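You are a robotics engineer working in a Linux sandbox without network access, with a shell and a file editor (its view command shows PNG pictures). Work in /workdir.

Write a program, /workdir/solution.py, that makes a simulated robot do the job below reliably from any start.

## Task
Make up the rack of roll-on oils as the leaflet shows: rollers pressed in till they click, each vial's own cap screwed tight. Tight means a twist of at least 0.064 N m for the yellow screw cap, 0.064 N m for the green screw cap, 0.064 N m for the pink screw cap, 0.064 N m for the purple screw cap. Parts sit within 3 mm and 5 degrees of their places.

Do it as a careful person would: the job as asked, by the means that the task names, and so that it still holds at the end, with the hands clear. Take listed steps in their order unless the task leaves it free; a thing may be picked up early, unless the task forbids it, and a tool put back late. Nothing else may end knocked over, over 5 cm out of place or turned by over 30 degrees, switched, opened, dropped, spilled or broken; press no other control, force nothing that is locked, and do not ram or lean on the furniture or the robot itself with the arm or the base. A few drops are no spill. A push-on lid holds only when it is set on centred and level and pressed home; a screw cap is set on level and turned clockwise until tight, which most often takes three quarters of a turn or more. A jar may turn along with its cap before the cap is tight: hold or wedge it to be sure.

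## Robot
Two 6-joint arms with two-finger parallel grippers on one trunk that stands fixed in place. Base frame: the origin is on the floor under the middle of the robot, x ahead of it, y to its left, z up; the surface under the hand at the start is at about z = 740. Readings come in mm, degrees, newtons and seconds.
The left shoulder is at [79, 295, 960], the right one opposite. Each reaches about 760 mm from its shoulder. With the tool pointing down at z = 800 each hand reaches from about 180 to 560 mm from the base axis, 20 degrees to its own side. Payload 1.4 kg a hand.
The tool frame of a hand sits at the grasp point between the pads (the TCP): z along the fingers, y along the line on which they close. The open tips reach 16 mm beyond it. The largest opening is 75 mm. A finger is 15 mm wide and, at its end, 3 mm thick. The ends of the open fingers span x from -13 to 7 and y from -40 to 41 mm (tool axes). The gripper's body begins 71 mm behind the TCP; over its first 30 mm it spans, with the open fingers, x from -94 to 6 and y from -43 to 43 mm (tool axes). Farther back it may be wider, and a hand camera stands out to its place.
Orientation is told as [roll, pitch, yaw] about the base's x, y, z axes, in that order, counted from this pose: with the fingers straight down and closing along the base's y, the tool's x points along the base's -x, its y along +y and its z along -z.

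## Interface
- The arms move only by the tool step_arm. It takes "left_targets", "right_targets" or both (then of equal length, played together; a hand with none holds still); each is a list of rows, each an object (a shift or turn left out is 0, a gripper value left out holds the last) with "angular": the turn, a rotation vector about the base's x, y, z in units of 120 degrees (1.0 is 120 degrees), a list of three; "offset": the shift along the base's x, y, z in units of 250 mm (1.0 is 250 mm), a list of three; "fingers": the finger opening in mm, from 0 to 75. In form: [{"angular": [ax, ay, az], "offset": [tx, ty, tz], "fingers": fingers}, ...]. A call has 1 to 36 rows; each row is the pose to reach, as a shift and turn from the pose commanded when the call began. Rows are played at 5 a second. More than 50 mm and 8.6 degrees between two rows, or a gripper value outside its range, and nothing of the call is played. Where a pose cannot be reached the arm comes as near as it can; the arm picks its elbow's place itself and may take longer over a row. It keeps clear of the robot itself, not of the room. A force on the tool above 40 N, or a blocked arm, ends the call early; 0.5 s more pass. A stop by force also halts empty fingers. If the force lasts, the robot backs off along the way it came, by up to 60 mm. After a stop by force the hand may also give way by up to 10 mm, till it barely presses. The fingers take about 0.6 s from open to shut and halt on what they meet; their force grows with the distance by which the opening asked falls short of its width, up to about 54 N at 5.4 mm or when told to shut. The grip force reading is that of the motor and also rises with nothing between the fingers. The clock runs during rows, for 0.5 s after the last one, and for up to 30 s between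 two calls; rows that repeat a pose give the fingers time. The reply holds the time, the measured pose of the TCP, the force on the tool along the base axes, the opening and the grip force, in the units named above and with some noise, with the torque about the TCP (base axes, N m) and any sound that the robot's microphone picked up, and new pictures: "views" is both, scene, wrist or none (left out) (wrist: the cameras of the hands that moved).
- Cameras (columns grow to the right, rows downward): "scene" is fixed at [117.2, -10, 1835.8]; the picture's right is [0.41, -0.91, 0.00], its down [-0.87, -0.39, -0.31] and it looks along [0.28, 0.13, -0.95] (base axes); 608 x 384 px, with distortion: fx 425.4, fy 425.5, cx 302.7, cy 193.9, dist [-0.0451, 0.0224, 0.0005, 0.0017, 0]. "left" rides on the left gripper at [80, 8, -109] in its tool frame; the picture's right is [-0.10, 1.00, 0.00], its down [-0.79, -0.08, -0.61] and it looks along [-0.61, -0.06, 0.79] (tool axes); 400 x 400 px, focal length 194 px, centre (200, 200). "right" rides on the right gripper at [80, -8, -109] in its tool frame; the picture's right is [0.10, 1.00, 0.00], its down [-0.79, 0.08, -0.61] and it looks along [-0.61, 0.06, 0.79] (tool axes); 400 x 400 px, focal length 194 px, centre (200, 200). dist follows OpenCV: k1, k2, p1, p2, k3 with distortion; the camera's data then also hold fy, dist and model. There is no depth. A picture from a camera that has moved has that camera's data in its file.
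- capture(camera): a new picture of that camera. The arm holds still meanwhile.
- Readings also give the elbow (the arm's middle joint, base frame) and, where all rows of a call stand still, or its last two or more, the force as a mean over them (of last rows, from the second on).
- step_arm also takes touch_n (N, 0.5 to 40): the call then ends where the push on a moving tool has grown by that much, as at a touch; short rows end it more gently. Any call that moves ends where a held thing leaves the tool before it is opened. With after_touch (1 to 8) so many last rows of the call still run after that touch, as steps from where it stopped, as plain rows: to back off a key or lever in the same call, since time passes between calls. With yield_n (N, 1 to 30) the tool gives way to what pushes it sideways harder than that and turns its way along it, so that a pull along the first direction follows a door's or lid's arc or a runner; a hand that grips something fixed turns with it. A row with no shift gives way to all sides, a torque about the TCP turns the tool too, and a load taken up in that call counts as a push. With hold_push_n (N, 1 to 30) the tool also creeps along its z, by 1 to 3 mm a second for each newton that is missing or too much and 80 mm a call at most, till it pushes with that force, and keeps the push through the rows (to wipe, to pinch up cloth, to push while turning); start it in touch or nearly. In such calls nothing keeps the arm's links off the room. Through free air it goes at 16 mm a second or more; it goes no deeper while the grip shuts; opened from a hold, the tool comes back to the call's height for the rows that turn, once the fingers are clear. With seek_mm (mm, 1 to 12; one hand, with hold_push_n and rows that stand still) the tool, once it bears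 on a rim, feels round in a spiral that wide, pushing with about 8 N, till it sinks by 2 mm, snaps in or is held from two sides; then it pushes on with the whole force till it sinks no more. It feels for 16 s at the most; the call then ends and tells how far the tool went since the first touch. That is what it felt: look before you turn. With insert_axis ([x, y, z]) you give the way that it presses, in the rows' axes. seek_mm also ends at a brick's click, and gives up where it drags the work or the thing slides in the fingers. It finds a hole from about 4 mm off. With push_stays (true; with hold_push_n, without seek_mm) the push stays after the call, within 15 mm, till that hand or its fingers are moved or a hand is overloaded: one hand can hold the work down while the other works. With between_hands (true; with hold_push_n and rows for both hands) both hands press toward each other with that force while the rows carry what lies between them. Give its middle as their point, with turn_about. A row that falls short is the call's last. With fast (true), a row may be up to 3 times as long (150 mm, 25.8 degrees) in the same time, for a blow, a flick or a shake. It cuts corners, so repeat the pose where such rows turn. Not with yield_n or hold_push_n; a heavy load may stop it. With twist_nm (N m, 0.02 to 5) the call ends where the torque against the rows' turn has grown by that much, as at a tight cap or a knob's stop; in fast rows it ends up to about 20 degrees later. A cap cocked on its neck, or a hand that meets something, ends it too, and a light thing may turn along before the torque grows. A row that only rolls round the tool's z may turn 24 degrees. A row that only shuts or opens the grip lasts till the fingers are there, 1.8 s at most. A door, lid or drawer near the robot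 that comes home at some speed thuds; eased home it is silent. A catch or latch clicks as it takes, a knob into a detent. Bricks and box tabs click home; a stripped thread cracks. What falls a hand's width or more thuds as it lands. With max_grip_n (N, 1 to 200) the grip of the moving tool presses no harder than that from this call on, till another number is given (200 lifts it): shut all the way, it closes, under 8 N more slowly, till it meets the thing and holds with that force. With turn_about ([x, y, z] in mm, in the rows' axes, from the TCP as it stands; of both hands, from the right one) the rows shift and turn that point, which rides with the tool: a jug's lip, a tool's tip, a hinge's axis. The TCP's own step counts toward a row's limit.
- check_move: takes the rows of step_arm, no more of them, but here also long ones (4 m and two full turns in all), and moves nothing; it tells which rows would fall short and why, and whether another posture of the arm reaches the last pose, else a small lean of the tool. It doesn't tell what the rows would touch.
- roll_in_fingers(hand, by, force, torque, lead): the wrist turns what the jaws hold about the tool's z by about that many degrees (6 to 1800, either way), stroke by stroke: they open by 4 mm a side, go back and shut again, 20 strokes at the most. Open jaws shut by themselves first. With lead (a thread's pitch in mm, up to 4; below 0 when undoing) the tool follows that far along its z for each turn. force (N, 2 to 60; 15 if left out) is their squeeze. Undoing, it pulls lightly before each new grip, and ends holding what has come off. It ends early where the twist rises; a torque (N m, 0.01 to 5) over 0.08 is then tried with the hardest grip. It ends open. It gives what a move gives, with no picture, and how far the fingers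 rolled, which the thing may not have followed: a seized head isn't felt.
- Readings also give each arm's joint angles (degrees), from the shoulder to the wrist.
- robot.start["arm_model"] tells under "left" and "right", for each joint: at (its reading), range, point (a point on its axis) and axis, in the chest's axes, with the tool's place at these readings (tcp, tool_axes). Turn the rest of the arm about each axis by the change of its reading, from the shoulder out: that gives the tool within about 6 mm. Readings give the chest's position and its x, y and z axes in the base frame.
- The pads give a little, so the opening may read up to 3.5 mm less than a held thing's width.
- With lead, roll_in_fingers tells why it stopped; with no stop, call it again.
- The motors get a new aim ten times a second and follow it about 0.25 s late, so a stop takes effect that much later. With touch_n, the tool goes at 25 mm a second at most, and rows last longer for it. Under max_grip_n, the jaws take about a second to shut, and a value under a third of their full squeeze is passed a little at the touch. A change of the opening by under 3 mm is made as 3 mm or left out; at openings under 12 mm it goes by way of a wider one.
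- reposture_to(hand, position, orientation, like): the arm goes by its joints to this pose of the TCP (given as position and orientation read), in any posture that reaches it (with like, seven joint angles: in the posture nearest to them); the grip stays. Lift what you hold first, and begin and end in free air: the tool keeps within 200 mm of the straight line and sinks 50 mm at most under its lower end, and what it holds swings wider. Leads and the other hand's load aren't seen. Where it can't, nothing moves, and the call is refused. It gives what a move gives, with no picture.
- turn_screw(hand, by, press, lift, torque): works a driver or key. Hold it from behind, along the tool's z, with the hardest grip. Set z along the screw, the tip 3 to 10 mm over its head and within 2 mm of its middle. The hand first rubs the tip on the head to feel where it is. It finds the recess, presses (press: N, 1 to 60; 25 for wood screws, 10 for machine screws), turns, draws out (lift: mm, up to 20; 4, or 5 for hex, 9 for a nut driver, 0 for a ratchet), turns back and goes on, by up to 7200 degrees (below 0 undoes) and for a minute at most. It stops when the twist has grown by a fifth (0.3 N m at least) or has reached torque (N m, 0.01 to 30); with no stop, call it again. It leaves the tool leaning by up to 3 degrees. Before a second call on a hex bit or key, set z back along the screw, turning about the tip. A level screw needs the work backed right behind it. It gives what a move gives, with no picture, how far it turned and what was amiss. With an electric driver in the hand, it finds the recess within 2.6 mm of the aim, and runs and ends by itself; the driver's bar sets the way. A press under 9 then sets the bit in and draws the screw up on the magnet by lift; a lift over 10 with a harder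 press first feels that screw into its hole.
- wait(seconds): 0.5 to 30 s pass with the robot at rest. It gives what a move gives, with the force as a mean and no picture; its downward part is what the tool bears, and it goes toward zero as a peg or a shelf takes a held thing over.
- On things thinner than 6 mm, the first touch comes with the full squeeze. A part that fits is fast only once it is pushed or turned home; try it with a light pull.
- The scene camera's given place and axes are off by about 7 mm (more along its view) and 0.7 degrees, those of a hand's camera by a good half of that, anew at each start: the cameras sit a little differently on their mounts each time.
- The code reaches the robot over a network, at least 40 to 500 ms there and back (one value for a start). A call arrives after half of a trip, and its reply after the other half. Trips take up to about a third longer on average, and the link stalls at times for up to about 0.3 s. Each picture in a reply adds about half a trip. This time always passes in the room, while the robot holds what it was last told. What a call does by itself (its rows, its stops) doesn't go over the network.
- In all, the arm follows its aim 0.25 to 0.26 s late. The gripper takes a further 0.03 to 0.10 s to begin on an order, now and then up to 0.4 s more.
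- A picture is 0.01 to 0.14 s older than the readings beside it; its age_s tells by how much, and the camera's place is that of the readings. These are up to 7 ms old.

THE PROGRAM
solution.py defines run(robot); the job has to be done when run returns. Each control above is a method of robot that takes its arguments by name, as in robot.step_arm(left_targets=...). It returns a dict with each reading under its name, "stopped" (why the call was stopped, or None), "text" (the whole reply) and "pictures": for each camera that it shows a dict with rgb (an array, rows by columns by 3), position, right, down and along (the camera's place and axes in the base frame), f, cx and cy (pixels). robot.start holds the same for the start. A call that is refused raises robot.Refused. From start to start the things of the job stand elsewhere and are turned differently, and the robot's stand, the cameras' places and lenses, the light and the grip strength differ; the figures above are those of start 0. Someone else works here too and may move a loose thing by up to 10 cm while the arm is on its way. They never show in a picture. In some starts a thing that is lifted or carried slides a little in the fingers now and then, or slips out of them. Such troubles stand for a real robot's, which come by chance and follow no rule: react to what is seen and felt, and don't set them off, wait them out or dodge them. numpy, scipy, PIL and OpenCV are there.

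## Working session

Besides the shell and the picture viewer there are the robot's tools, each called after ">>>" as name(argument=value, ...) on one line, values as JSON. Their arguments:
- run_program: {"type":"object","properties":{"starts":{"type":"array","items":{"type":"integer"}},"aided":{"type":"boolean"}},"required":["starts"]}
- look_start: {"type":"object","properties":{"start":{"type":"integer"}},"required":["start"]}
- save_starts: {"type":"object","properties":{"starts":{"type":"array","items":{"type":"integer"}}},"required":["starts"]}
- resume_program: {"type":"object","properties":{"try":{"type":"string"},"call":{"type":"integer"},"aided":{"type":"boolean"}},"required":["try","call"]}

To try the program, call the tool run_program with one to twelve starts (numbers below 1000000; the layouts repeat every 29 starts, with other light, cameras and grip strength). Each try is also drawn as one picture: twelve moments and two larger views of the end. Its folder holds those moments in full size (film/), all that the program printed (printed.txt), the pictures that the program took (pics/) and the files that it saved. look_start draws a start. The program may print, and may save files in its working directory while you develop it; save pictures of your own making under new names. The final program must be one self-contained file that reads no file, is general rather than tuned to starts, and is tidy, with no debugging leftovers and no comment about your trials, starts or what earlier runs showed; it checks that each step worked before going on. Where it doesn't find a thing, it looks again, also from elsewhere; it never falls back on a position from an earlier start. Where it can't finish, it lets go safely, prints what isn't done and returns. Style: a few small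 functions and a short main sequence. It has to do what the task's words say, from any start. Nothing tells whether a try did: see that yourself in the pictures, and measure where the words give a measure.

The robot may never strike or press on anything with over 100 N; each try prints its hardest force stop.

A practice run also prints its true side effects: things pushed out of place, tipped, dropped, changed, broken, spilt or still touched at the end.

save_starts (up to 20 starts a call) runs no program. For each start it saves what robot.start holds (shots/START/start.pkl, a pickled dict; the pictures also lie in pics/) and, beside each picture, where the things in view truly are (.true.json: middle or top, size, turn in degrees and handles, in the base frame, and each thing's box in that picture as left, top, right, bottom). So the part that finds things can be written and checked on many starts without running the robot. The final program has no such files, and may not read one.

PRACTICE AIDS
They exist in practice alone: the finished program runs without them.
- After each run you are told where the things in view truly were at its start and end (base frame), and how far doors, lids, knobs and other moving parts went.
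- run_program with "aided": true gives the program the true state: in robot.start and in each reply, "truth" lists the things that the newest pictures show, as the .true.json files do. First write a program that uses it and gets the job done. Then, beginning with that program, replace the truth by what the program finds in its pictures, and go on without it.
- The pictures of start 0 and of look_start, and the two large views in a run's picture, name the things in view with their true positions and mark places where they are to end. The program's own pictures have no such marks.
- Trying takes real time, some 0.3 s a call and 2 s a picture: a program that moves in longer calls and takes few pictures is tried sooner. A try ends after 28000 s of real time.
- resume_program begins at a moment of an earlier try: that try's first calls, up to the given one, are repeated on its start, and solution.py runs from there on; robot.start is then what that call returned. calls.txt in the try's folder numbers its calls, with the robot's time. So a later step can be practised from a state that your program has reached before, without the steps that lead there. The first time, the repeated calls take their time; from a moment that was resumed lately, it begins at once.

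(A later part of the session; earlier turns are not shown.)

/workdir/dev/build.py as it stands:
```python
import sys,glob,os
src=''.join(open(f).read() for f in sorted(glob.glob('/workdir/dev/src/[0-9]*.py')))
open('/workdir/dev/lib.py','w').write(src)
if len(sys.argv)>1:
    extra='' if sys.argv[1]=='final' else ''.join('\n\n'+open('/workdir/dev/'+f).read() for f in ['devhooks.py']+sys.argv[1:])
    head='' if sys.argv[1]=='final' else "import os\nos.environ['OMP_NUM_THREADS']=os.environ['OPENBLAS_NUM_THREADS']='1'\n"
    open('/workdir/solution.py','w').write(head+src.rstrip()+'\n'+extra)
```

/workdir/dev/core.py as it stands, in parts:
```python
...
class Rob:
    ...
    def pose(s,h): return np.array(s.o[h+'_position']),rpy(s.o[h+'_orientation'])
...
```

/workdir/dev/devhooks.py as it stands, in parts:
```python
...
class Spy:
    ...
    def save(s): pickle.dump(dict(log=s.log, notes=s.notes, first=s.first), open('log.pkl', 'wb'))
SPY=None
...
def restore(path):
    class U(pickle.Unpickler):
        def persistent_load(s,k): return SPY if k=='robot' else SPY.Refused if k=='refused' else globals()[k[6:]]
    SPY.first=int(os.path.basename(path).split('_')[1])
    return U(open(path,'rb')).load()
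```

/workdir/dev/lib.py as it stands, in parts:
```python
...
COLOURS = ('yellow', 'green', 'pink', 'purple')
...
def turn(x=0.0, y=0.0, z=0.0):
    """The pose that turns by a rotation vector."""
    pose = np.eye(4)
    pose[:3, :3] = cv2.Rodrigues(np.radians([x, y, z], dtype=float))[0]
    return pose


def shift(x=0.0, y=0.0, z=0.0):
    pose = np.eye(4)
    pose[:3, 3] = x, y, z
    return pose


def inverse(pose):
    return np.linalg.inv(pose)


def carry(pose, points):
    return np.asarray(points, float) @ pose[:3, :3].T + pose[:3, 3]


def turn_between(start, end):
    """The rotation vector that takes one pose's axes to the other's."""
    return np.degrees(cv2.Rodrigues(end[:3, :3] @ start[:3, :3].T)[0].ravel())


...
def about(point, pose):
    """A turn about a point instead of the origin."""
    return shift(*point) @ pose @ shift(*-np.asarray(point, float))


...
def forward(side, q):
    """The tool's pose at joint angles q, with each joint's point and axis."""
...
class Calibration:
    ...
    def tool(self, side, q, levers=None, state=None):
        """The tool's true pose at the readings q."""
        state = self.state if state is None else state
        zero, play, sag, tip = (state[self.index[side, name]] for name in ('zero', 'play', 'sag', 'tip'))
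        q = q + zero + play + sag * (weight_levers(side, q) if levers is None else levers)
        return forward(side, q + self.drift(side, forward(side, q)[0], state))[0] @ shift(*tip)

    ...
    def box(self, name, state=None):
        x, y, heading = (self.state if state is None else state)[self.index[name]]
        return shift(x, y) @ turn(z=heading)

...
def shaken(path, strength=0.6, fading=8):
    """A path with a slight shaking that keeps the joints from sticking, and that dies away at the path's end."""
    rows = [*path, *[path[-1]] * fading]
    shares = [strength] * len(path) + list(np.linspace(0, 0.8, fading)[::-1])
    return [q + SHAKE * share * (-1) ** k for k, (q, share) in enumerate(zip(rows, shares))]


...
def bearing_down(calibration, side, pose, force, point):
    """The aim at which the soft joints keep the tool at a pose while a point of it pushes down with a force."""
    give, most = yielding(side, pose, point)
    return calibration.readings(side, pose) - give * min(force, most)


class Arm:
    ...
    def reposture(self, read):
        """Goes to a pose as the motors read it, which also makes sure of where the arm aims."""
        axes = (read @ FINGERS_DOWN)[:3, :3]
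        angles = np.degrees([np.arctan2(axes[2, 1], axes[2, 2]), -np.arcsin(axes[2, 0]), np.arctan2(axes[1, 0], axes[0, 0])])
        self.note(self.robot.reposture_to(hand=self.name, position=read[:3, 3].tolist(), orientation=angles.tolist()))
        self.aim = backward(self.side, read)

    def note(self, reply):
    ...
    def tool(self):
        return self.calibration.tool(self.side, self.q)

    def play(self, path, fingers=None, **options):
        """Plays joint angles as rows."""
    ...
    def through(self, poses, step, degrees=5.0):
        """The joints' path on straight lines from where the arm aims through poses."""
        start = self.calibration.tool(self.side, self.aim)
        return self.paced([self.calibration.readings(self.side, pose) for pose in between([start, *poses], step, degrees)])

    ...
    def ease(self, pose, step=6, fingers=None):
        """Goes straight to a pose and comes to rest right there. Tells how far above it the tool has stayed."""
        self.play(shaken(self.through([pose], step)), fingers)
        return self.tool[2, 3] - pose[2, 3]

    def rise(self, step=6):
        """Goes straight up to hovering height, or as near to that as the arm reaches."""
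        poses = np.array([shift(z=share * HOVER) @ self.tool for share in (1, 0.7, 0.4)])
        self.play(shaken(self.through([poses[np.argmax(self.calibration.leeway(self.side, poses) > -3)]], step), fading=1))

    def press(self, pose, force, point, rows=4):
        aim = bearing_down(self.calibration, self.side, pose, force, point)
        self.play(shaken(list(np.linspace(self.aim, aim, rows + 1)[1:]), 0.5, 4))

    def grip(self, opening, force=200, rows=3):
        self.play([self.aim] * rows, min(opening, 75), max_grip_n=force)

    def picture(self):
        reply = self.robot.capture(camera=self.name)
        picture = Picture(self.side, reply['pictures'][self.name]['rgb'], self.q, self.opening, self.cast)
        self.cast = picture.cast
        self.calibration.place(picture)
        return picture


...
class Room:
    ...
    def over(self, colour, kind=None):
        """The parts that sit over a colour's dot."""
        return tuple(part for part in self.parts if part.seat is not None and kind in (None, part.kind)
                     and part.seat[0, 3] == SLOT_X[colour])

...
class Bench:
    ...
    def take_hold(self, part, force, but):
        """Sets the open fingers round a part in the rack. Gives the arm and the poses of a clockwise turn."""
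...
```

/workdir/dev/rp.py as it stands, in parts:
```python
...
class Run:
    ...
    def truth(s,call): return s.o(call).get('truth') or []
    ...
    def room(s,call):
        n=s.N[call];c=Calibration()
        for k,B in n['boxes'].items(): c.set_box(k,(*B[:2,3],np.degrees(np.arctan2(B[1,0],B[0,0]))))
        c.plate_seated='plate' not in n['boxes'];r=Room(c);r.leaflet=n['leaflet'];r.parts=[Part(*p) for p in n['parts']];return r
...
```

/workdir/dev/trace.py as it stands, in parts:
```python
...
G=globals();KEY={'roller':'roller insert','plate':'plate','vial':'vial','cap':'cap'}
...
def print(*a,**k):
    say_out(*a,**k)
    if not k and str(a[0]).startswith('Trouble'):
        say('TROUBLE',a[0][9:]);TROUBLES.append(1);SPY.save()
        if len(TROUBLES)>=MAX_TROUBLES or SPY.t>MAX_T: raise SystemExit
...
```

View /workdir/view/a.png

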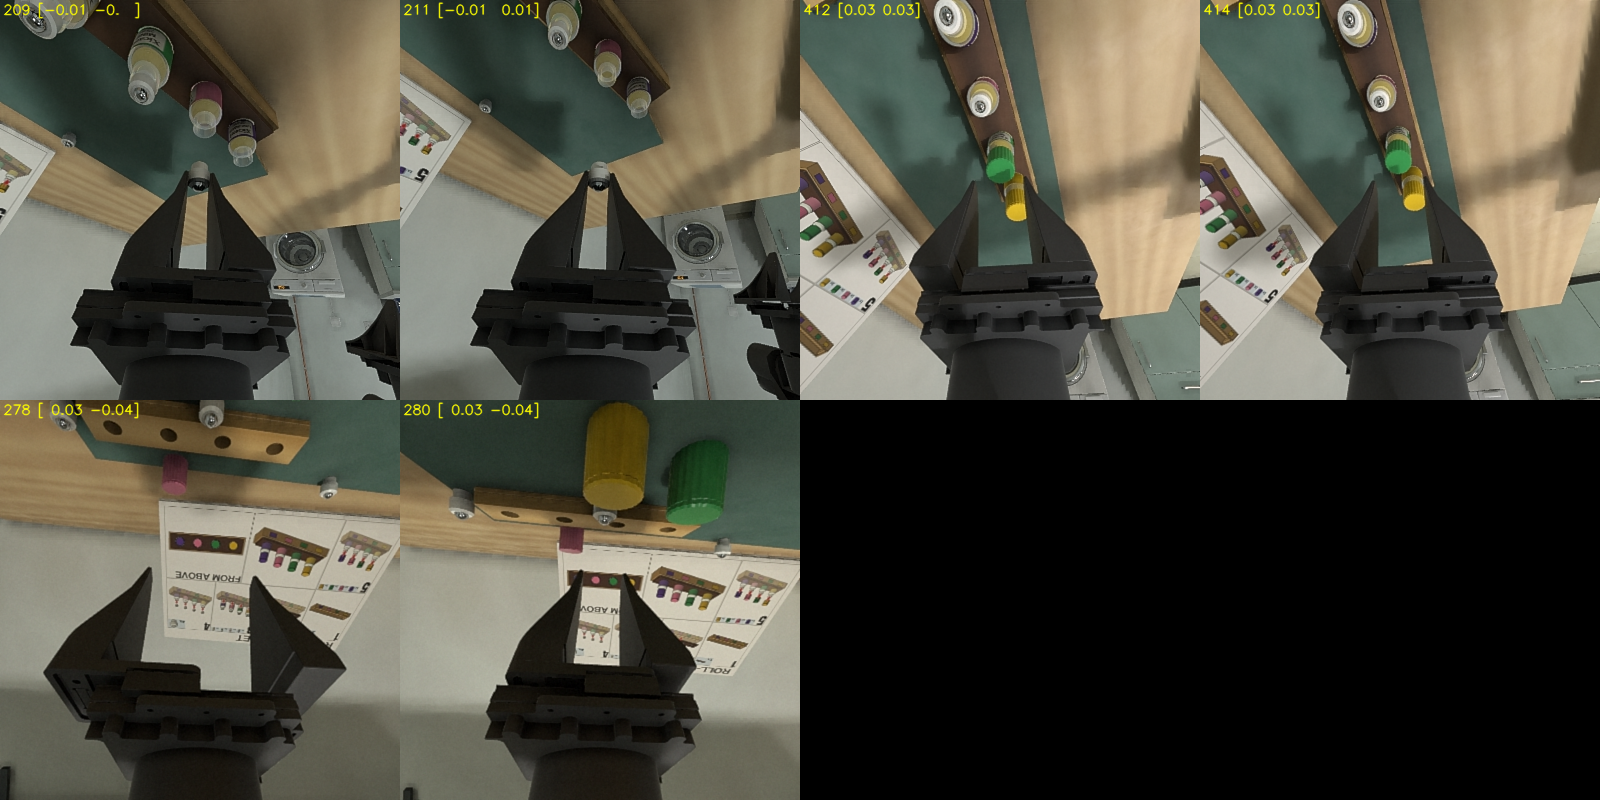

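```bash
cd /workdir/dev; grep -h stroke ../runs/027_start37/trace.txt | cut -c12-230 | head -12; cat > t64.py <<'E'
import glob,re,numpy as np
np.set_printoptions(precision=2,suppress=True,linewidth=200)
for d in sorted(glob.glob('../runs/027_start*')):
    caps=[]
    for l in open(d+'/trace.txt'):
        if 'STEP screw' in l: caps.append([])
        m=re.search(r'stroke (\w+) lean (\d+) (\d+) (\d+) lag (\[.*?\]) T (\[.*?\]) F (\[.*?\])',l)
        if m: caps[-1].append((m[1][0],int(m[2]),int(m[3]),int(m[4]),eval(m[5]),eval(m[6]),eval(m[7])))
        m=re.search(r'seated .* cap .* q (\S+) z (\S+)',l)
        if m: caps[-1].append(m[2])
    for c in caps:
        S=[s for s in c if not isinstance(s,str)]
        if S: print(d[-2:],S[-1][:4],'tot',sum(s[2] for s in S),'lags',' '.join(f'{np.mean(s[4]):.2f}' for s in S),'T',' '.join(f'{np.mean(s[5]):.2f}' for s in S),'F',np.mean(S[-1][6]).round(),'z',[s for s in c if isinstance(s,str)])
E
python3 t64.py
```

```text
  stroke left lean 0 186 17 lag [0.11, 0.34, 0.33] T [-0.03, -0.01, 0.03] F [15.8, 15.9, 17.1] o 25.2 z [-2.8 -3.1 -3.5 -3.9]
  stroke left lean 0 186 17 lag [0.4, 0.45, 0.46] T [0.01, 0.02, -0.02] F [16.1, 16.7, 16.4] o 24.8 z [-2.9 -3.5 -3.8 -4.2]
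  stroke left lean 0 186 28 lag [0.6, 0.56, 0.95] T [0.04, 0.02, 0.04] F [26.3, 25.6, 25.8] o 24.6 z [-5.3 -4.4 -5.8 -6.6]
  stroke left lean 0 186 28 lag [1.1, 1.37, 1.16] T [0.08, 0.04, 0.05] F [25.0, 25.5, 24.7] o 24.8 z [-6.  -6.2 -7.1 -7.5]
  stroke left lean 5 186 17 lag [0.2, 0.26, 0.3] T [0.02, 0.02, 0.01] F [15.9, 17.2, 16.6] o 25.2 z [-3.1 -3.9 -4.  -4.6]
  stroke left lean 5 186 17 lag [0.3, 0.46, 0.4] T [0.05, 0.03, 0.02] F [15.8, 16.2, 15.7] o 24.8 z [-2.4 -3.2 -3.6 -4.1]
  stroke left lean 5 186 28 lag [0.39, 0.25, 1.24] T [0.06, 0.0, 0.06] F [26.6, 26.4, 26.8] o 24.6 z [-4.4 -3.9 -5.4 -6.1]
  stroke left lean 5 186 28 lag [1.44, 1.34, 1.25] T [0.09, 0.12, 0.17] F [26.6, 26.8, 26.3] o 24.8 z [-5.1 -5.7 -6.4 -6.5]
  stroke left lean 10 180 17 lag [0.58, 0.56, 0.37] T [0.06, 0.02, 0.02] F [15.8, 15.5, 16.6] o 25.2 z [-2.8 -2.7 -3.5 -3.7]
  stroke left lean 10 180 17 lag [0.48, 0.26, 0.28] T [0.02, 0.02, 0.05] F [15.2, 16.1, 16.0] o 25.2 z [-3.  -3.6 -4.  -4.3]
  stroke left lean 10 180 17 lag [0.43, 0.47, 0.54] T [0.04, -0.02, 0.04] F [15.9, 15.3, 16.7] o 25.2 z [-4.2 -4.6 -4.8 -5.5]
  stroke left lean 10 180 28 lag [1.49, 1.12, 1.09] T [0.06, 0.03, 0.06] F [24.8, 25.1, 24.5] o 25.2 z [-7.1 -8.7 -8.9 -9.1]
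37 ('l', 0, 186, 28) tot 744 lags 0.26 0.44 0.70 1.21 T -0.00 0.00 0.03 0.06 F 25.0 z ['-2.0', '-5.5']
37 ('l', 5, 186, 28) tot 744 lags 0.25 0.39 0.63 1.34 T 0.02 0.03 0.04 0.13 F 27.0 z ['-0.5', '-4.5']
37 ('l', 10, 180, 28) tot 720 lags 0.50 0.34 0.48 1.23 T 0.03 0.03 0.02 0.05 F 25.0 z ['0.0', '-4.5']
37 ('r', 20, 156, 28) tot 780 lags 0.31 0.22 0.16 0.76 0.87 T 0.04 0.03 0.02 0.05 0.09 F 26.0 z ['0.0', '-5.5']
38 ('l', 0, 180, 28) tot 720 lags 0.49 0.46 0.47 1.02 T -0.01 0.01 0.02 0.05 F 25.0 z ['-3.0', '-6.5']
38 ('l', 0, 180, 28) tot 720 lags 0.50 0.50 0.61 1.25 T 0.04 0.04 0.02 0.08 F 26.0 z ['-0.5', '-4.0']
38 ('l', 5, 186, 28) tot 744 lags 0.38 0.45 0.71 1.12 T -0.00 0.02 0.03 0.06 F 27.0 z ['0.5', '-3.5']
38 ('r', 10, 174, 28) tot 696 lags 0.23 0.31 0.19 1.14 T 0.04 -0.03 0.02 0.02 F 26.0 z ['-0.5', '-5.0']
39 ('l', 0, 180, 28) tot 720 lags 0.44 0.34 0.51 1.39 T 0.05 0.04 0.02 0.05 F 26.0 z ['-2.5', '-6.0']
39 ('l', 0, 186, 28) tot 744 lags 0.41 0.48 0.81 1.20 T 0.00 0.03 0.03 0.10 F 27.0 z ['1.0', '-6.5']
39 ('l', 0, 186, 28) tot 744 lags 0.44 0.32 0.79 1.38 T 0.00 0.02 0.04 0.04 F 26.0 z ['-2.5', '-3.5']
39 ('l', 0, 186, 28) tot 744 lags 0.41 0.39 0.53 1.23 T 0.02 0.02 0.04 0.05 F 25.0 z ['-0.5', '-4.5']
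41 ('l', 0, 180, 28) tot 720 lags 0.35 0.42 0.42 1.24 T 0.01 0.03 0.02 0.07 F 26.0 z ['-2.5', '-6.5']
41 ('l', 0, 186, 28) tot 744 lags 0.34 0.37 0.53 1.29 T 0.00 0.03 0.02 0.04 F 25.0 z ['0.0', '-5.0']
41 ('l', 5, 186, 28) tot 744 lags 0.41 0.38 0.60 1.09 T 0.02 0.01 0.03 0.07 F 26.0 z ['1.0', '-4.5']
41 ('l', 10, 186, 28) tot 744 lags 0.27 0.32 0.39 1.10 T 0.01 0.03 -0.01 0.08 F 25.0 z ['1.0', '-5.5']
42 ('l', 0, 186, 28) tot 744 lags 0.44 0.37 0.51 1.28 T 0.02 0.02 0.06 0.12 F 26.0 z ['-1.0', '-5.5']
42 ('l', 0, 186, 28) tot 744 lags 0.50 0.50 0.64 1.31 T 0.03 0.03 0.05 0.07 F 26.0 z ['-0.5', '-3.0']
42 ('l', 5, 180, 28) tot 720 lags 0.40 0.58 0.64 1.30 T 0.03 0.04 0.03 0.06 F 25.0 z ['0.5', '-4.0']
42 ('l', 10, 186, 28) tot 744 lags 0.41 0.40 0.73 1.27 T 0.02 0.01 0.07 0.06 F 27.0 z ['0.5', '-4.5']
43 ('l', 0, 180, 28) tot 720 lags 0.51 0.28 0.59 1.48 T 0.03 0.02 0.02 0.10 F 27.0 z ['-3.0', '-7.0']
43 ('l', 0, 186, 28) tot 744 lags 0.38 0.50 0.78 1.50 T 0.03 0.02 0.04 0.06 F 26.0 z ['-0.5', '-6.0']
43 ('l', 5, 180, 28) tot 720 lags 0.51 0.40 0.62 1.40 T 0.04 0.03 0.03 0.05 F 26.0 z ['-0.5', '-4.5']
43 ('r', 10, 180, 28) tot 720 lags 0.07 0.02 0.39 0.94 T -0.02 -0.02 0.01 0.04 F 25.0 z ['-0.5', '-8.0']
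44 ('l', 0, 180, 28) tot 720 lags 0.40 0.32 0.52 1.19 T 0.01 -0.01 0.02 0.07 F 25.0 z ['-2.5', '-5.0']
44 ('l', 0, 186, 28) tot 744 lags 0.24 0.34 0.63 1.09 T 0.00 0.01 0.05 0.06 F 26.0 z ['0.5', '-5.0']
44 ('l', 5, 186, 28) tot 744 lags 0.40 0.29 0.54 1.11 T 0.04 0.02 0.02 0.10 F 27.0 z ['1.5', '-4.5']
44 ('r', 15, 162, 28) tot 810 lags 0.27 0.30 0.56 0.96 1.04 T 0.03 0.04 0.02 0.08 0.04 F 27.0 z ['1.5', '-5.5']
45 ('l', 0, 186, 28) tot 744 lags 0.24 0.27 0.55 1.18 T 0.03 0.04 0.04 0.07 F 26.0 z ['-0.5', '-5.0']
45 ('l', 5, 186, 28) tot 744 lags 0.27 0.29 0.54 0.93 T 0.03 0.01 0.04 0.13 F 25.0 z ['2.0', '-4.5']
45 ('r', 10, 186, 28) tot 744 lags 0.13 0.25 0.47 1.12 T 0.01 -0.03 0.03 0.08 F 25.0 z ['1.0', '-5.5']
45 ('r', 5, 186, 28) tot 744 lags 0.23 0.32 0.66 1.20 T 0.02 -0.01 0.04 0.08 F 25.0 z ['2.0', '-5.0']
46 ('l', 0, 186, 28) tot 744 lags 0.36 0.55 0.68 1.25 T 0.01 0.03 0.03 0.07 F 25.0 z ['0.0', '-5.0']
46 ('l', 5, 186, 28) tot 744 lags 0.61 0.35 0.34 0.94 T 0.02 0.03 0.02 0.06 F 25.0 z ['0.0', '-5.0']
46 ('l', 10, 150, 28) tot 750 lags 0.34 0.25 0.32 0.76 0.99 T 0.03 0.01 0.04 0.05 0.06 F 25.0 z ['0.5', '-4.0']
46 ('r', 20, 138, 28) tot 690 lags 0.20 0.12 0.12 0.46 0.99 T -0.01 -0.00 0.02 0.03 0.08 F 25.0 z ['0.0', '-3.0']
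47 ('l', 0, 180, 28) tot 720 lags 0.53 0.40 0.50 1.10 T 0.03 0.01 0.01 0.05 F 25.0 z ['-1.0', '-7.0']
47 ('l', 0, 186, 28) tot 744 lags 0.43 0.36 0.53 1.33 T 0.04 0.01 0.04 0.09 F 25.0 z ['1.0', '-5.5']
47 ('l', 0, 186, 28) tot 744 lags 0.28 0.38 0.73 1.19 T 0.02 0.00 0.05 0.13 F 26.0 z ['-0.5', '-5.5']
47 ('l', 5, 186, 28) tot 744 lags 0.48 0.33 0.65 1.19 T 0.01 0.02 0.03 0.06 F 26.0 z ['1.5', '-4.5']
```

```bash
cd /workdir/dev; cat > t65.py <<'E'
from rp import *
import re
for d in sorted(glob.glob('../runs/'+sys.argv[1]+'_start*')):
    R=Run(os.path.basename(d));out=[]
    L=[(int(l.split()[0]),re.search(r'seated (\w+) cap',l)[1]) for l in open(d+'/trace.txt') if re.search(r'seated \w+ cap',l)]
    for col in COLOURS:
        C=[c for c,k in L if k==col]
        if len(C)<2: continue
        def rel(calls):
            for c in calls:
                if c not in R.N: continue
                T=R.truth(c);a=[t for t in T if t['name']==col+' screw cap'];b=[t for t in T if t['name']==col+' oil vial']
                if a and b: return a[0]['yaw']-b[0]['yaw'],a[0]['centre'][2]
        a,b=rel(range(C[0],C[0]+6)),rel(range(C[-1],C[-1]+90))
        out.append(None if a is None or b is None else (round((a[0]-b[0])%360+360,1),round(a[1]-b[1],1)))
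    print(d[-2:],out)
E
python3 t65.py 027; python3 - <<'E'
from rp import *
R=Run('027_start37');c=max(R.N);print(R.truth(c)[:3])
E
grep -n "def run" -A40 exp9c.py | head -60
```

```text
35 []
37 [(540.0, 4.0), (539.0, 4.0), (540.0, 4.0), (541.0, 4.0)]
38 [(540.0, 4.0), (540.0, 4.0), (540.0, 4.0), (540.0, 4.0)]
39 [(540.0, 4.0), (541.0, 4.0), (539.0, 4.0), (539.0, 4.0)]
40 []
41 [(540.0, 4.0), (540.0, 4.0), (540.0, 4.0), (541.0, 4.0)]
42 [(540.0, 4.0), (540.0, 4.0), (541.0, 4.0), (541.0, 4.0)]
43 [(540.0, 4.0), (540.0, 4.0), (540.0, 4.0), (540.0, 4.0)]
44 [(540.0, 4.0), (540.0, 4.0), (540.0, 4.0), (540.0, 4.0)]
45 [(540.0, 4.0), (540.0, 4.0), (541.0, 4.0), (541.0, 4.0)]
46 [(541.0, 4.0), (540.0, 4.0), (541.0, 4.0), (540.0, 4.0)]
47 [(540.0, 4.0), (541.0, 4.0), (540.0, 4.0), (541.0, 4.0)]
[{'name': 'bamboo base', 'centre': [460.0, 71.0, 763.0], 'size': [238.0, 56.0, 28.0], 'yaw': -93.0, 'tilt': 0, 'foot_top_z': [749.0, 777.0]}, {'name': 'hole plate', 'centre': [460.0, 72.0, 778.0], 'size': [226.0, 46.0, 14.0], 'yaw': -93.0, 'tilt': 0, 'foot_top_z': [771.0, 785.0]}, {'name': 'yellow oil vial', 'centre': [464.0, 156.0, 792.0], 'size': [29.0, 29.0, 74.0], 'yaw': 128.0, 'tilt': 0, 'foot_top_z': [755.0, 829.0]}]
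2:def run(robot):
3-    b=restore(robot,'/workdir/runs/019_start28/cp_stroke.pkl');c=b.calibration
4-    cap=find(b,'cap','yellow')[0];arm=b.arms[1];v=carry(b.W,(440.2,119.3,818.5))
5-    for force,grip in ((0,0),(8,30),(22,40),(28,50),(34,200)):
6-        at=lambda h:shift(*v)@shift(0,0,19)@tool_pose((0,0,0),h,0)@shift(1,0,11-PAD_END)
7-        tool=at(50);arm.ease(tool if force else shift(z=25)@tool,4)
8-        if force: arm.grip(0,grip,6);press(b,arm,tool,[force],carry(inverse(tool),v),'p',8)
9-        else: tool=shift(z=25)@tool
10-        R=[]
11-        for k in range(8):
12-            tool=stroke(b,arm,tool,v,-13.3,force,0,4);e=turn_between(tool,arm.tool)[2];T=arm.reply['left_wrist_torque'][2];s=said(arm);snap(b,arm,'turn',False);y=yaws(b,'yellow')
13-            R.append(((y[1][1]-y[0][1])%360,y[1][1],e,T,arm.force[2]))
14-            if s: print(s)
15-        R=np.array(R);print(force,'rel',R[:,0],'cap',R[:,1],'\n   lag',R[:,2],'T',R[:,3],'mean',R[2:,2:].mean(0).round(3),y)
16-        show(b,'end',arm,tool)
17-        press(b,arm,tool,[0],carry(inverse(tool),v),'p',8);arm.grip(40,rows=3);arm.slide(shift(z=25)@tool);stroke(b,arm,shift(z=25)@tool,v,106,0,0,7,0);snap(b,arm,'open',False);y=yaws(b,'yellow');print('     ',y,(y[1][1]-y[0][1])%360);v[:2]=carry(b.W,y[1][0])[:2]
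18-    checkpoint(robot,f'stroke',b)
```

```bash
cd /workdir; cut -c1-220 runs/020_start28/printed.txt | head -30; grep -v "^ *$" runs/019_start28/printed.txt | cut -c1-200 | tail -22
```

```text
0 rel [252. 252. 252. 252. 252. 252. 252. 252.] cap [-146. -146. -146. -146. -146. -146. -146. -146.] 
   lag [0.37 0.37 0.07 0.08 0.19 0.2  0.2  0.21] T [ 0.01  0.    0.02  0.01 -0.02  0.01  0.05 -0.01] mean [0.16 0.01 0.3 ] [([440.0, 119.0, 792.0], -38.0, 0), ([440.0, 119.0, 833.0], -146.0, 0)]
end err [-0.5  0.5 -2. ] [0.1 0.2 0.2] F [ 4. -3.  1.] o 39.8 
 p 0 err [0.7 0.9 1.4] [-0.1  0.   0.3] F [ 3. -2.  1.] o 39.8 
      [([440.0, 119.0, 792.0], -38.0, 0), ([440.0, 119.0, 833.0], -146.0, 0)] 252.0
 p 8 err [ 0.   1.  -1.4] [ 0.2 -0.1  0.2] F [-1. -0.  8.] o 25.5 
8 rel [252. 252. 252. 252. 252. 252. 252. 252.] cap [-158. -171.  175.  162.  149.  136.  122.  109.] 
   lag [0.37 0.87 0.37 0.48 0.39 0.6  0.4  0.61] T [ 0.04  0.05  0.11  0.05  0.03  0.03  0.03 -0.03] mean [0.47 0.04 7.72] [([441.0, 121.0, 792.0], -143.0, 0), ([441.0, 121.0, 833.0], 109.0, 0)]
end err [ 0.9  1.  -1.3] [ 0.2 -0.1  0.6] F [ 0. -1.  8.] o 25.5 
 p 0 err [ 0.6  1.4 -0.2] [ 0.2 -0.2  0.2] F [ 0. -0. -0.] o 25.5 
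      [([441.0, 121.0, 792.0], -144.0, 0), ([441.0, 121.0, 833.0], 109.0, 0)] 253.0
 p 22 err [-0.   1.7 -1.3] [ 0.6  0.  -0. ] F [ 0. -0. 21.] o 25.2 
22 rel [249. 248. 249. 249. 249. 248. 249. 249.] cap [97. 85. 82. 69. 56. 42. 29. 16.] 
   lag [0.67 0.96 0.67 1.08 0.99 0.9  0.9  0.9 ] T [0.05 0.05 0.03 0.06 0.04 0.06 0.02 0.03] mean [ 0.91  0.04 20.18] [([441.0, 121.0, 792.0], 127.0, 0), ([441.0, 121.0, 833.0], 16.0, 0)]
end err [-0.3 -1.1 -4.2] [-0.2  0.3  0.9] F [ 0. -0. 20.] o 24.7 
 p 0 err [ 0.2  0.4 -1.3] [ 0.1 -0.2  0.1] F [-0.  1. -0.] o 24.7 
      [([441.0, 122.0, 792.0], 126.0, 0), ([441.0, 122.0, 833.0], 15.0, 0)] 249.0
 p 28 err [-1.9  2.5 -4. ] [ 0.8  0.2 -0. ] F [-1.  1. 28.] o 24.4 
28 rel [248. 249. 249. 248. 249. 249. 248. 248.] cap [  2. -11. -24. -38. -51. -64. -78. -91.] 
   lag [0.97 0.97 1.17 1.08 0.99 1.09 1.1  1.2 ] T [0.05 0.07 0.08 0.12 0.12 0.05 0.14 0.05] mean [ 1.11  0.09 26.52] [([442.0, 122.0, 792.0], 21.0, 0), ([442.0, 122.0, 833.0], -91.0, 0)]
end err [-0.9 -1.4 -3.8] [-0.3  0.3  1.2] F [-0. -1. 28.] o 24.4 
 p 0 err [ 1.3 -0.6  0.5] [-0.1 -0.3  0.1] F [ 0.  0. -2.] o 24.4 
      [([442.0, 122.0, 792.0], 20.0, 0), ([442.0, 122.0, 833.0], -92.0, 0)] 248.0
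 p 34 err [-3.1  2.8 -8.6] [ 1.2  0.8 -0. ] F [ 0.  0. 31.] o 24.7 
34 rel [249. 248. 248. 249. 249. 248. 248. 249.] cap [-104. -118. -131. -144. -157. -171.  176.  163.] 
   lag [1.25 1.05 1.06 1.27 1.39 1.11 1.42 1.43] T [0.07 0.1  0.08 0.09 0.14 0.04 0.07 0.09] mean [ 1.28  0.09 31.03] [([443.0, 122.0, 792.0], -86.0, 0), ([443.0, 122.0, 833.0], 163.0, 0)]
end err [-2.   0.2 -8.7] [0.1 1.  1.4] F [-2. -0. 30.] o 24.4 
 p 0 err [ 1.4 -0.1  0.5] [-0.1 -0.4  0.2] F [-0. -1. -0.] o 24.4 
      [([443.0, 122.0, 792.0], -87.0, 0), ([443.0, 122.0, 833.0], 162.0, 0)] 249.0
checkpoint stroke call 118
   [([439.0, 120.0, 792.0], -148.0, 0), ([440.0, 120.0, 833.0], 108.0, 0)] lag 0.78 T 0.03 F [-0. -0. 14.] 
   [([440.0, 121.0, 792.0], -167.0, 0), ([440.0, 120.0, 833.0], 88.0, 0)] lag 0.7 T -0.02 F [ 1.  1. 15.] 
   [([440.0, 121.0, 792.0], 173.0, 0), ([440.0, 121.0, 833.0], 68.0, 0)] lag 0.6 T 0.01 F [ 2. -1. 16.] 
   [([441.0, 121.0, 792.0], 154.0, 0), ([440.0, 121.0, 833.0], 48.0, 0)] lag 0.4 T 0.04 F [ 2. -0. 14.] 
   [([441.0, 121.0, 792.0], 134.0, 0), ([441.0, 121.0, 833.0], 28.0, 0)] lag 0.69 T 0.04 F [-1.  1. 14.] 
   [([442.0, 120.0, 792.0], 114.0, 0), ([442.0, 120.0, 833.0], 8.0, 0)] lag 0.48 T 0.0 F [ 2. -1. 15.] 
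 p 0 err [0.6 0.6 1.1] [-0.  -0.2  0.2] F [0. 1. 0.] o 25.5 
      [([440.0, 121.0, 792.0], 113.0, 0), ([440.0, 121.0, 833.0], 7.0, 0)]
checkpoint stroke call 24
 p 15 err [-0.4  0.9 -0.3] [ 0.2 -0.1 -0.1] F [-1.  0. 14.] o 25.2 
   [([441.0, 121.0, 792.0], 101.0, 0), ([441.0, 121.0, 833.0], -5.0, 1)] lag 0.77 T 0.04 F [ 0.  0. 14.] 
   [([441.0, 121.0, 792.0], 82.0, 0), ([441.0, 121.0, 833.0], -25.0, 0)] lag 0.77 T 0.06 F [ 0. -0. 14.] 
   [([442.0, 121.0, 792.0], 62.0, 0), ([442.0, 121.0, 833.0], -45.0, 0)] lag 0.68 T 0.04 F [ 0.  0. 15.] 
   [([442.0, 120.0, 792.0], 42.0, 0), ([442.0, 120.0, 833.0], -65.0, 0)] lag 0.7 T 0.06 F [-2.  1. 14.] 
   [([443.0, 120.0, 792.0], 22.0, 0), ([443.0, 120.0, 833.0], -85.0, 0)] lag 0.7 T 0.04 F [ 0. -1. 14.] 
   [([443.0, 119.0, 792.0], 2.0, 0), ([442.0, 119.0, 833.0], -106.0, 0)] lag 0.49 T 0.08 F [ 2. -1. 15.] 
   [([442.0, 118.0, 792.0], -18.0, 0), ([442.0, 118.0, 833.0], -125.0, 0)] lag 0.68 T 0.02 F [-0.  2. 13.] 
   [([441.0, 118.0, 792.0], -38.0, 0), ([441.0, 118.0, 833.0], -145.0, 0)] lag 0.77 T 0.05 F [ 0. -2. 15.] 
 p 0 err [1.  0.1 0.2] [ 0.  -0.3  0.1] F [-1.  0.  0.] o 24.7 
      [([440.0, 119.0, 792.0], -38.0, 0), ([440.0, 119.0, 833.0], -146.0, 0)]
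checkpoint stroke call 48
calls 48 cpu 1
```

```bash
cd /workdir/dev; cat > t66.py <<'E'
from rp import *
import re
rows=[]
for d in sorted(glob.glob('../runs/027_start*')):
    R=Run(os.path.basename(d))
    for l in open(d+'/trace.txt'):
        m=re.search(r'stroke (\w+) lean (\d+) (\d+) (\d+) lag (\[.*?\])',l)
        if not m: continue
        c=int(l.split()[0]);side=1 if m[1]=='left' else -1
        for k,lag in enumerate(eval(m[5])):
            o=R.o(c-4+k);q=np.delete(o[m[1]+'_joint angles'],2);tool,J=forward(side,q)
            F,T=np.array(o[m[1]+'_ft_force']),np.array(o[m[1]+'_wrist_torque'])
            tau=((T+np.cross((tool[:3,3]-J[:,0])/1000,F))*J[:,1]).sum(1)
            rows.append((side,int(m[2]),int(m[4]),lag,T[2],tau[5]*J[5,1,2],*(F@tool[:3,:3])))
A=np.array(rows);np.set_printoptions(precision=3,suppress=True)
for side in (1,-1):
  for lo,hi in ((-1,.25),(.25,.45),(.45,.7),(.7,1),(1,1.25),(1.25,3)):
    s=(A[:,0]==side)&(A[:,3]>lo)&(A[:,3]<=hi)&(A[:,1]<=10);print(side,s.sum(),A[s,3:].mean(0),A[s,4:6].std(0))
E
python3 t66.py
```

```text
1 56 [  0.156   0.013  -0.006  -0.612   0.335 -17.254] [0.031 0.057]
1 107 [  0.361   0.02    0.02   -0.548  -0.038 -17.214] [0.025 0.055]
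1 97 [  0.549   0.023   0.008  -1.193   0.319 -17.756] [0.028 0.056]
1 44 [  0.856   0.055   0.057  -1.332  -0.137 -22.475] [0.038 0.073]
1 54 [  1.142   0.073   0.078  -1.33   -0.191 -25.488] [0.042 0.066]
1 41 [  1.419   0.076   0.082  -0.296  -0.175 -25.777] [0.039 0.071]
-1 19 [  0.064  -0.004  -0.019  -2.769   0.374 -16.451] [0.028 0.083]
-1 6 [  0.327   0.008  -0.018  -3.404   0.537 -16.245] [0.024 0.05 ]
-1 9 [  0.547   0.009  -0.013  -1.943   0.547 -18.789] [0.034 0.075]
-1 5 [  0.864   0.044   0.038  -4.099   0.21  -24.971] [0.016 0.07 ]
-1 7 [  1.139   0.054   0.048  -3.536   0.064 -25.355] [0.044 0.041]
-1 2 [  1.315   0.085   0.138  -2.041  -1.249 -24.856] [0.035 0.066]
```

```bash
cd /workdir/dev; ls ../runs/027_start45/ | grep cp_ | sort -t_ -k2 -n | tr '\n' ' '; sed -n '330,333p' ../runs/027_start45/calls.txt; grep STEP ../runs/027_start45/trace.txt | tail -5
```

```text
cp_2_seat_plate.pkl cp_55_rack_vialyellow.pkl cp_74_rack_vialgreen.pkl cp_93_rack_vialpink.pkl cp_112_rack_vialpurple.pkl cp_131_fit_rolleryellow.pkl cp_160_fit_rollergreen.pkl cp_182_fit_rollerpink.pkl cp_205_fit_rollerpurple.pkl cp_267_screw_capyellow.pkl cp_327_screw_capgreen.pkl cp_408_screw_cappink.pkl cp_468_screw_cappurple.pkl 330 679.1 s step_arm
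331 680.3 s step_arm
332 683.7 s step_arm
333 683.8 s capture
 205   381 STEP fit_roller purple
 267   513 STEP screw_cap yellow
 327   666 STEP screw_cap green
 408   877 STEP screw_cap pink
 468  1029 STEP screw_cap purple
```

```bash
cd /workdir/dev; cat > exp12.py <<'E'
RESUME='/workdir/runs/027_start45/cp_327_screw_capgreen.pkl'
def run(robot):
    G['SPY']=Spy(robot);b=restore(RESUME);np.set_printoptions(precision=3,suppress=True,linewidth=200)
    cap,=b.room.over('yellow','cap');below=tuple(p for p in b.room.over('yellow') if p is not cap)
    arm,sweep=b.take_hold(cap,28,below);sweep=shift(z=-4.5)@sweep;arm.ease(sweep[0]);point=carry(inverse(sweep[0]),cap.pose[:3,3]);c=cap.pose[:3,3]
    def at(a): return about(c,turn(z=-a))@sweep[0]
    def meas(tool,force,extra=0):
        aim=bearing_down(arm.calibration,arm.side,tool,force,point)
        arm.play(shaken(list(np.linspace(arm.aim,aim,3)[1:]),0.3,2)+[aim]*3)
        o=arm.reply;F,T=np.array(o[arm.name+'_ft_force']),np.array(o[arm.name+'_wrist_torque']);t,J=forward(arm.side,arm.q)
        tau=((T+np.cross((t[:3,3]-J[:,0])/1000,F))*J[:,1]).sum(1)
        return np.r_[aim-arm.q,tau,T[2],turn_between(tool,arm.tool)[2],F]
    def yaws():
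        arm.picture();T=SPY.truth;g=lambda n:[t for t in T if t['name']==n]
        a,v,s=g('yellow screw cap'),g('yellow oil vial'),g('bamboo base')
        return (a[0]['yaw'],v[0]['yaw'],(a[0]['yaw']-v[0]['yaw'])%360,v[0]['tilt'],s and s[0]['centre']) if a and v else None
    def show(tag,R):
        R=np.array(R);m=R[1:].mean(0);print(tag,'dq',m[:6],'tau',m[6:12],'T',m[12].round(3),'lag',m[13].round(2),'F',m[14:].round(1),yaws())
    R=[meas(at(a),0) for a in range(0,61,10)];show('open',R);arm.ease(at(0))
    arm.grip(0,50,6);a=0
    for force in (10,20,28,34):
        arm.press(at(a),force,point,6);R=[]
        for k in range(7): a+=6;R.append(meas(at(a),force))
        show(f'F{force}',R)
    arm.press(at(a),28,point,6)
    for k in range(14):
        a-=1;r=meas(at(a),28);print('undo',a,'dq6',r[5].round(2),'tau6',r[11].round(3),'T',r[12],'lag',r[13].round(2),yaws() if k%3==1 else '')
    for k in range(14):
        a+=1.5;r=meas(at(a),28);print('redo',a,'dq6',r[5].round(2),'tau6',r[11].round(3),'T',r[12],'lag',r[13].round(2),yaws() if k%3==1 else '')
    arm.press(at(a),0,point,6);arm.grip(40);arm.play(arm.through([at(x) for x in range(int(a),-1,-10)],20,7));arm.ease(at(0));arm.grip(0,50,6);a=0
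    along=b.calibration.box('base')[:3,0]
    for d in (8,16,-16):
        arm.press(shift(*along*d)@at(a),28,point,6);R=[]
        for k in range(7): a+=6;R.append(meas(shift(*along*d)@at(a),28))
        show(f'wedge{d}',R)
    arm.press(at(a),0,point,6);arm.grip(40);arm.rise();SPY.save()
E
python3 build.py trace.py exp12.py
```

```text
(no output)
```

>>> resume_program(try="027_start45", call=327, aided=true)

```text
start 45: the program ran to its end; ended at 905 s after 126 calls; force stops 0; side effects: none; picture: runs/028_start45/film.png
truly, at the start (base frame, mm): bamboo base middle [445.0, 30.0, 763.0], turned -90.0 degrees; hole plate middle [609.0, 123.0, 756.0], turned 99.0 degrees; yellow oil vial middle [452.0, 343.0, 786.0], turned -22.0 degrees; green oil vial middle [524.0, 200.0, 786.0], turned 98.0 degrees; pink oil vial middle [549.0, 322.0, 786.0], turned 13.0 degrees; purple oil vial middle [526.0, 108.0, 786.0], turned -115.0 degrees; roller insert middle [601.0, -164.0, 757.0], turned -93.0 degrees; yellow screw cap middle [622.0, -212.0, 763.0], turned -80.0 degrees; roller insert middle [595.0, -23.0, 760.0], turned 28.0 degrees; green screw cap middle [354.0, -127.0, 753.0], turned -95.0 degrees; roller insert middle [514.0, -162.0, 760.0], turned -133.0 degrees; pink screw cap middle [390.0, -90.0, 763.0], turned -88.0 degrees; roller insert middle [517.0, -263.0, 760.0], turned -105.0 degrees; purple screw cap middle [458.0, -293.0, 763.0], turned 172.0 degrees; roller block middle [560.0, -198.0, 755.0], turned -90.0 degrees; oil board middle [505.0, 30.0, 744.0], turned -90.0 degrees
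truly, at the end (base frame, mm): bamboo base middle [446.0, 35.0, 763.0], turned -91.0 degrees; hole plate middle [446.0, 36.0, 778.0], turned 89.0 degrees; yellow oil vial middle [448.0, 119.0, 792.0], turned 164.0 degrees; green oil vial middle [447.0, 64.0, 792.0], turned 81.0 degrees; pink oil vial middle [445.0, 8.0, 792.0], turned -27.0 degrees; purple oil vial middle [444.0, -48.0, 792.0], turned -139.0 degrees; roller insert middle [444.0, -48.0, 832.0], turned -22.0 degrees; yellow screw cap middle [448.0, 119.0, 833.0], turned -6.0 degrees; roller insert middle [445.0, 8.0, 832.0], turned 33.0 degrees; green screw cap middle [354.0, -127.0, 753.0], turned -95.0 degrees; pink screw cap middle [390.0, -90.0, 763.0], turned -88.0 degrees; roller insert middle [447.0, 64.0, 832.0], turned -69.0 degrees; purple screw cap middle [458.0, -293.0, 763.0], turned 172.0 degrees; oil board middle [505.0, 30.0, 744.0], turned -90.0 degrees; oil leaflet middle [789.0, 100.0, 873.0], turned -90.0 degrees; roller block middle [560.0, -198.0, 755.0], turned -90.0 degrees
.473   0.937   0.04 ] T 0.06 lag 0.99 F [-0.1 -0.8 30.2] (127.0, -63.0, 190.0, 1, [446.0, 34.0, 763.0])
undo 167 dq6 0.25 tau6 -0.034 T 0.0 lag -0.35 
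undo 166 dq6 0.41 tau6 -0.05 T 0.02 lag -0.55 (127.0, -63.0, 190.0, 1, [446.0, 34.0, 763.0])
undo 165 dq6 0.34 tau6 -0.077 T 0.0 lag -0.45 
undo 164 dq6 0.51 tau6 -0.049 T -0.02 lag -0.65 
undo 163 dq6 0.19 tau6 -0.087 T -0.03 lag -0.36 (130.0, -60.0, 190.0, 1, [446.0, 34.0, 763.0])
undo 162 dq6 0.19 tau6 -0.069 T 0.0 lag -0.36 
undo 161 dq6 0.26 tau6 -0.006 T 0.02 lag -0.46 
undo 160 dq6 0.19 tau6 -0.085 T -0.04 lag -0.46 (133.0, -57.0, 190.0, 1, [446.0, 34.0, 763.0])
undo 159 dq6 0.41 tau6 -0.059 T 0.0 lag -0.55 
undo 158 dq6 0.29 tau6 -0.015 T 0.0 lag -0.56 
undo 157 dq6 0.59 tau6 -0.027 T -0.03 lag -0.75 (136.0, -54.0, 190.0, 0, [446.0, 34.0, 763.0])
undo 156 dq6 0.49 tau6 -0.037 T 0.0 lag -0.66 
undo 155 dq6 0.7 tau6 -0.069 T -0.02 lag -0.86 
undo 154 dq6 0.54 tau6 0.002 T -0.01 lag -0.75 (139.0, -51.0, 190.0, 0, [446.0, 34.0, 763.0])
redo 155.5 dq6 -0.26 tau6 -0.021 T 0.03 lag 0.15 
redo 157.0 dq6 -0.57 tau6 -0.006 T 0.04 lag 0.45 (137.0, -53.0, 190.0, 0, [446.0, 35.0, 763.0])
redo 158.5 dq6 -0.57 tau6 0.006 T 0.07 lag 0.45 
redo 160.0 dq6 -0.77 tau6 -0.011 T 0.06 lag 0.65 
redo 161.5 dq6 -0.72 tau6 0.001 T 0.07 lag 0.65 (133.0, -57.0, 190.0, 0, [446.0, 35.0, 763.0])
redo 163.0 dq6 -0.71 tau6 0.008 T 0.06 lag 0.65 
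redo 164.5 dq6 -0.6 tau6 -0.005 T 0.06 lag 0.55 
redo 166.0 dq6 -0.63 tau6 -0.028 T 0.04 lag 0.65 (128.0, -62.0, 190.0, 0, [446.0, 35.0, 763.0])
redo 167.5 dq6 -0.61 tau6 0.032 T 0.06 lag 0.55 
redo 169.0 dq6 -0.84 tau6 0.033 T 0.05 lag 0.64 
redo 170.5 dq6 -0.76 tau6 0.053 T 0.08 lag 0.65 (124.0, -66.0, 190.0, 0, [446.0, 35.0, 763.0])
redo 172.0 dq6 -0.97 tau6 0.002 T 0.09 lag 0.85 
redo 173.5 dq6 -0.57 tau6 -0.012 T 0.05 lag 0.55 
redo 175.0 dq6 -0.75 tau6 -0.032 T 0.02 lag 0.65 (119.0, -71.0, 190.0, 1, [446.0, 35.0, 763.0])
wedge8 dq [ 0.275  7.403  4.347 -3.736  4.837 -0.545] tau [ -0.175 -10.345  -5.802   0.282  -0.868   0.056] T 0.033 lag 0.82 F [ 0.2  0.3 25.2] (78.0, -112.0, 190.0, 1, [446.0, 35.0, 763.0])
wedge16 dq [ 0.557  7.572  4.039 -6.983  0.627 -0.306] tau [ -0.366 -10.349  -5.228   0.935  -0.195  -0.01 ] T 0.042 lag 0.86 F [-0.3  1.  25.2] (36.0, -154.0, 190.0, 2, [446.0, 34.0, 763.0])
wedge-16 dq [-0.281  7.314  4.174 -5.321  0.102 -1.427] tau [  0.699 -10.222  -5.578   0.622  -0.078   0.16 ] T 0.068 lag 1.13 F [-0.2 -1.9 25.3] (-5.0, 165.0, 190.0, 2, [446.0, 35.0, 763.0])
```

```bash
cd /workdir; head -5 runs/028_start45/printed.txt | cut -c1-250
```

```text
open dq [-0.025 -0.224  0.158 -0.048 -0.124 -0.127] tau [ 0.036  0.157 -0.004 -0.1   -0.01   0.038] T 0.023 lag 0.1 F [ 0.3 -0.3 -0.5] (-66.0, 104.0, 190.0, 0, [446.0, 33.0, 763.0])
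F10 dq [ 0.06   2.267  1.818 -1.393  1.931 -0.451] tau [ 0.176 -3.765 -2.268 -0.059 -0.393  0.058] T 0.013 lag 0.52 F [ 0.3 -0.6  9. ] (-108.0, 62.0, 190.0, 0, [446.0, 33.0, 763.0])
F20 dq [ 0.006  5.101  2.927 -4.178  1.744 -0.909] tau [ 0.083 -7.109 -3.694  0.592 -0.342  0.059] T 0.03 lag 0.92 F [-0.2 -0.2 17.6] (-149.0, 21.0, 190.0, 0, [446.0, 33.0, 763.0])
F28 dq [ 0.057  7.167  4.151 -5.91  -1.391 -0.992] tau [  0.041 -10.199  -5.479   0.671   0.247   0.064] T 0.062 lag 1.06 F [ 0.6 -0.5 25. ] (169.0, -21.0, 190.0, 0, [446.0, 34.0, 763.0])
F34 dq [ 0.007  8.442  4.967 -3.796 -5.837 -0.954] tau [  0.258 -12.211  -6.783   0.473   0.937   0.04 ] T 0.06 lag 0.99 F [-0.1 -0.8 30.2] (127.0, -63.0, 190.0, 1, [446.0, 34.0, 763.0])
```

```bash
cd /workdir/dev; cat > exp12.py <<'E'
RESUME='/workdir/runs/027_start45/cp_327_screw_capgreen.pkl'
def run(robot):
    G['SPY']=Spy(robot);b=restore(RESUME);np.set_printoptions(precision=3,suppress=True,linewidth=200)
    cap,=b.room.over('yellow','cap');below=tuple(p for p in b.room.over('yellow') if p is not cap)
    arm,sweep=b.take_hold(cap,28,below);sweep=shift(z=-4.5)@sweep;arm.ease(sweep[0]);point=carry(inverse(sweep[0]),cap.pose[:3,3]);c=cap.pose[:3,3]
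    def at(a): return about(c,turn(z=-a))@sweep[0]
    aim=lambda a,f:bearing_down(arm.calibration,arm.side,at(a),f,point)
    def yaws():
        arm.picture();T=SPY.truth;g=lambda n:[t for t in T if t['name']==n]
        a,v,s=g('yellow screw cap'),g('yellow oil vial'),g('bamboo base')
        return (a[0]['yaw'],(a[0]['yaw']-v[0]['yaw'])%360) if a and v else None
    first=True
    for force,step in ((0,4),(10,4),(28,4),(28,1.5),(28,8),(35,4)):
        for tw in (0.05,0.08,0.11,0.15,0.2,0.3):
            if force: arm.grip(0,50,6);arm.press(at(0),force,point,6)
            path=[aim(a,force) for a in np.arange(step,33,step)];start=forward(arm.side,arm.aim)[0]
            rows=[{'offset':list((p[:3,3]-start[:3,3])/250),'angular':list(turn_between(start,p)/120)} for p in (forward(arm.side,q)[0] for q in path)]
            o=SPY.step_arm(**{arm.name+'_targets':rows},twist_nm=tw);arm.note(o);turned=-turn_between(at(0),arm.tool)[2]
            print(force,step,tw,'stopped',o['stopped'],'turned',turned.round(1),'T',o[arm.name+'_wrist_torque'][2],'F',o[arm.name+'_ft_force'][2])
            if o['stopped'] and first: print(o['text'][:700]);first=False
            arm.aim=aim(turned+1,force) if o['stopped'] else path[-1]
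            arm.press(at(turned),0,point,6);arm.grip(40);arm.reposture(forward(arm.side,arm.q)[0]);arm.play(arm.through([at(x) for x in range(int(turned),-1,-10)]+[at(0)],20,7));arm.ease(at(0))
            if not o['stopped']: break
    print(yaws());arm.rise();SPY.save()
E
python3 build.py trace.py exp12.py
```

```text
(no output)
```

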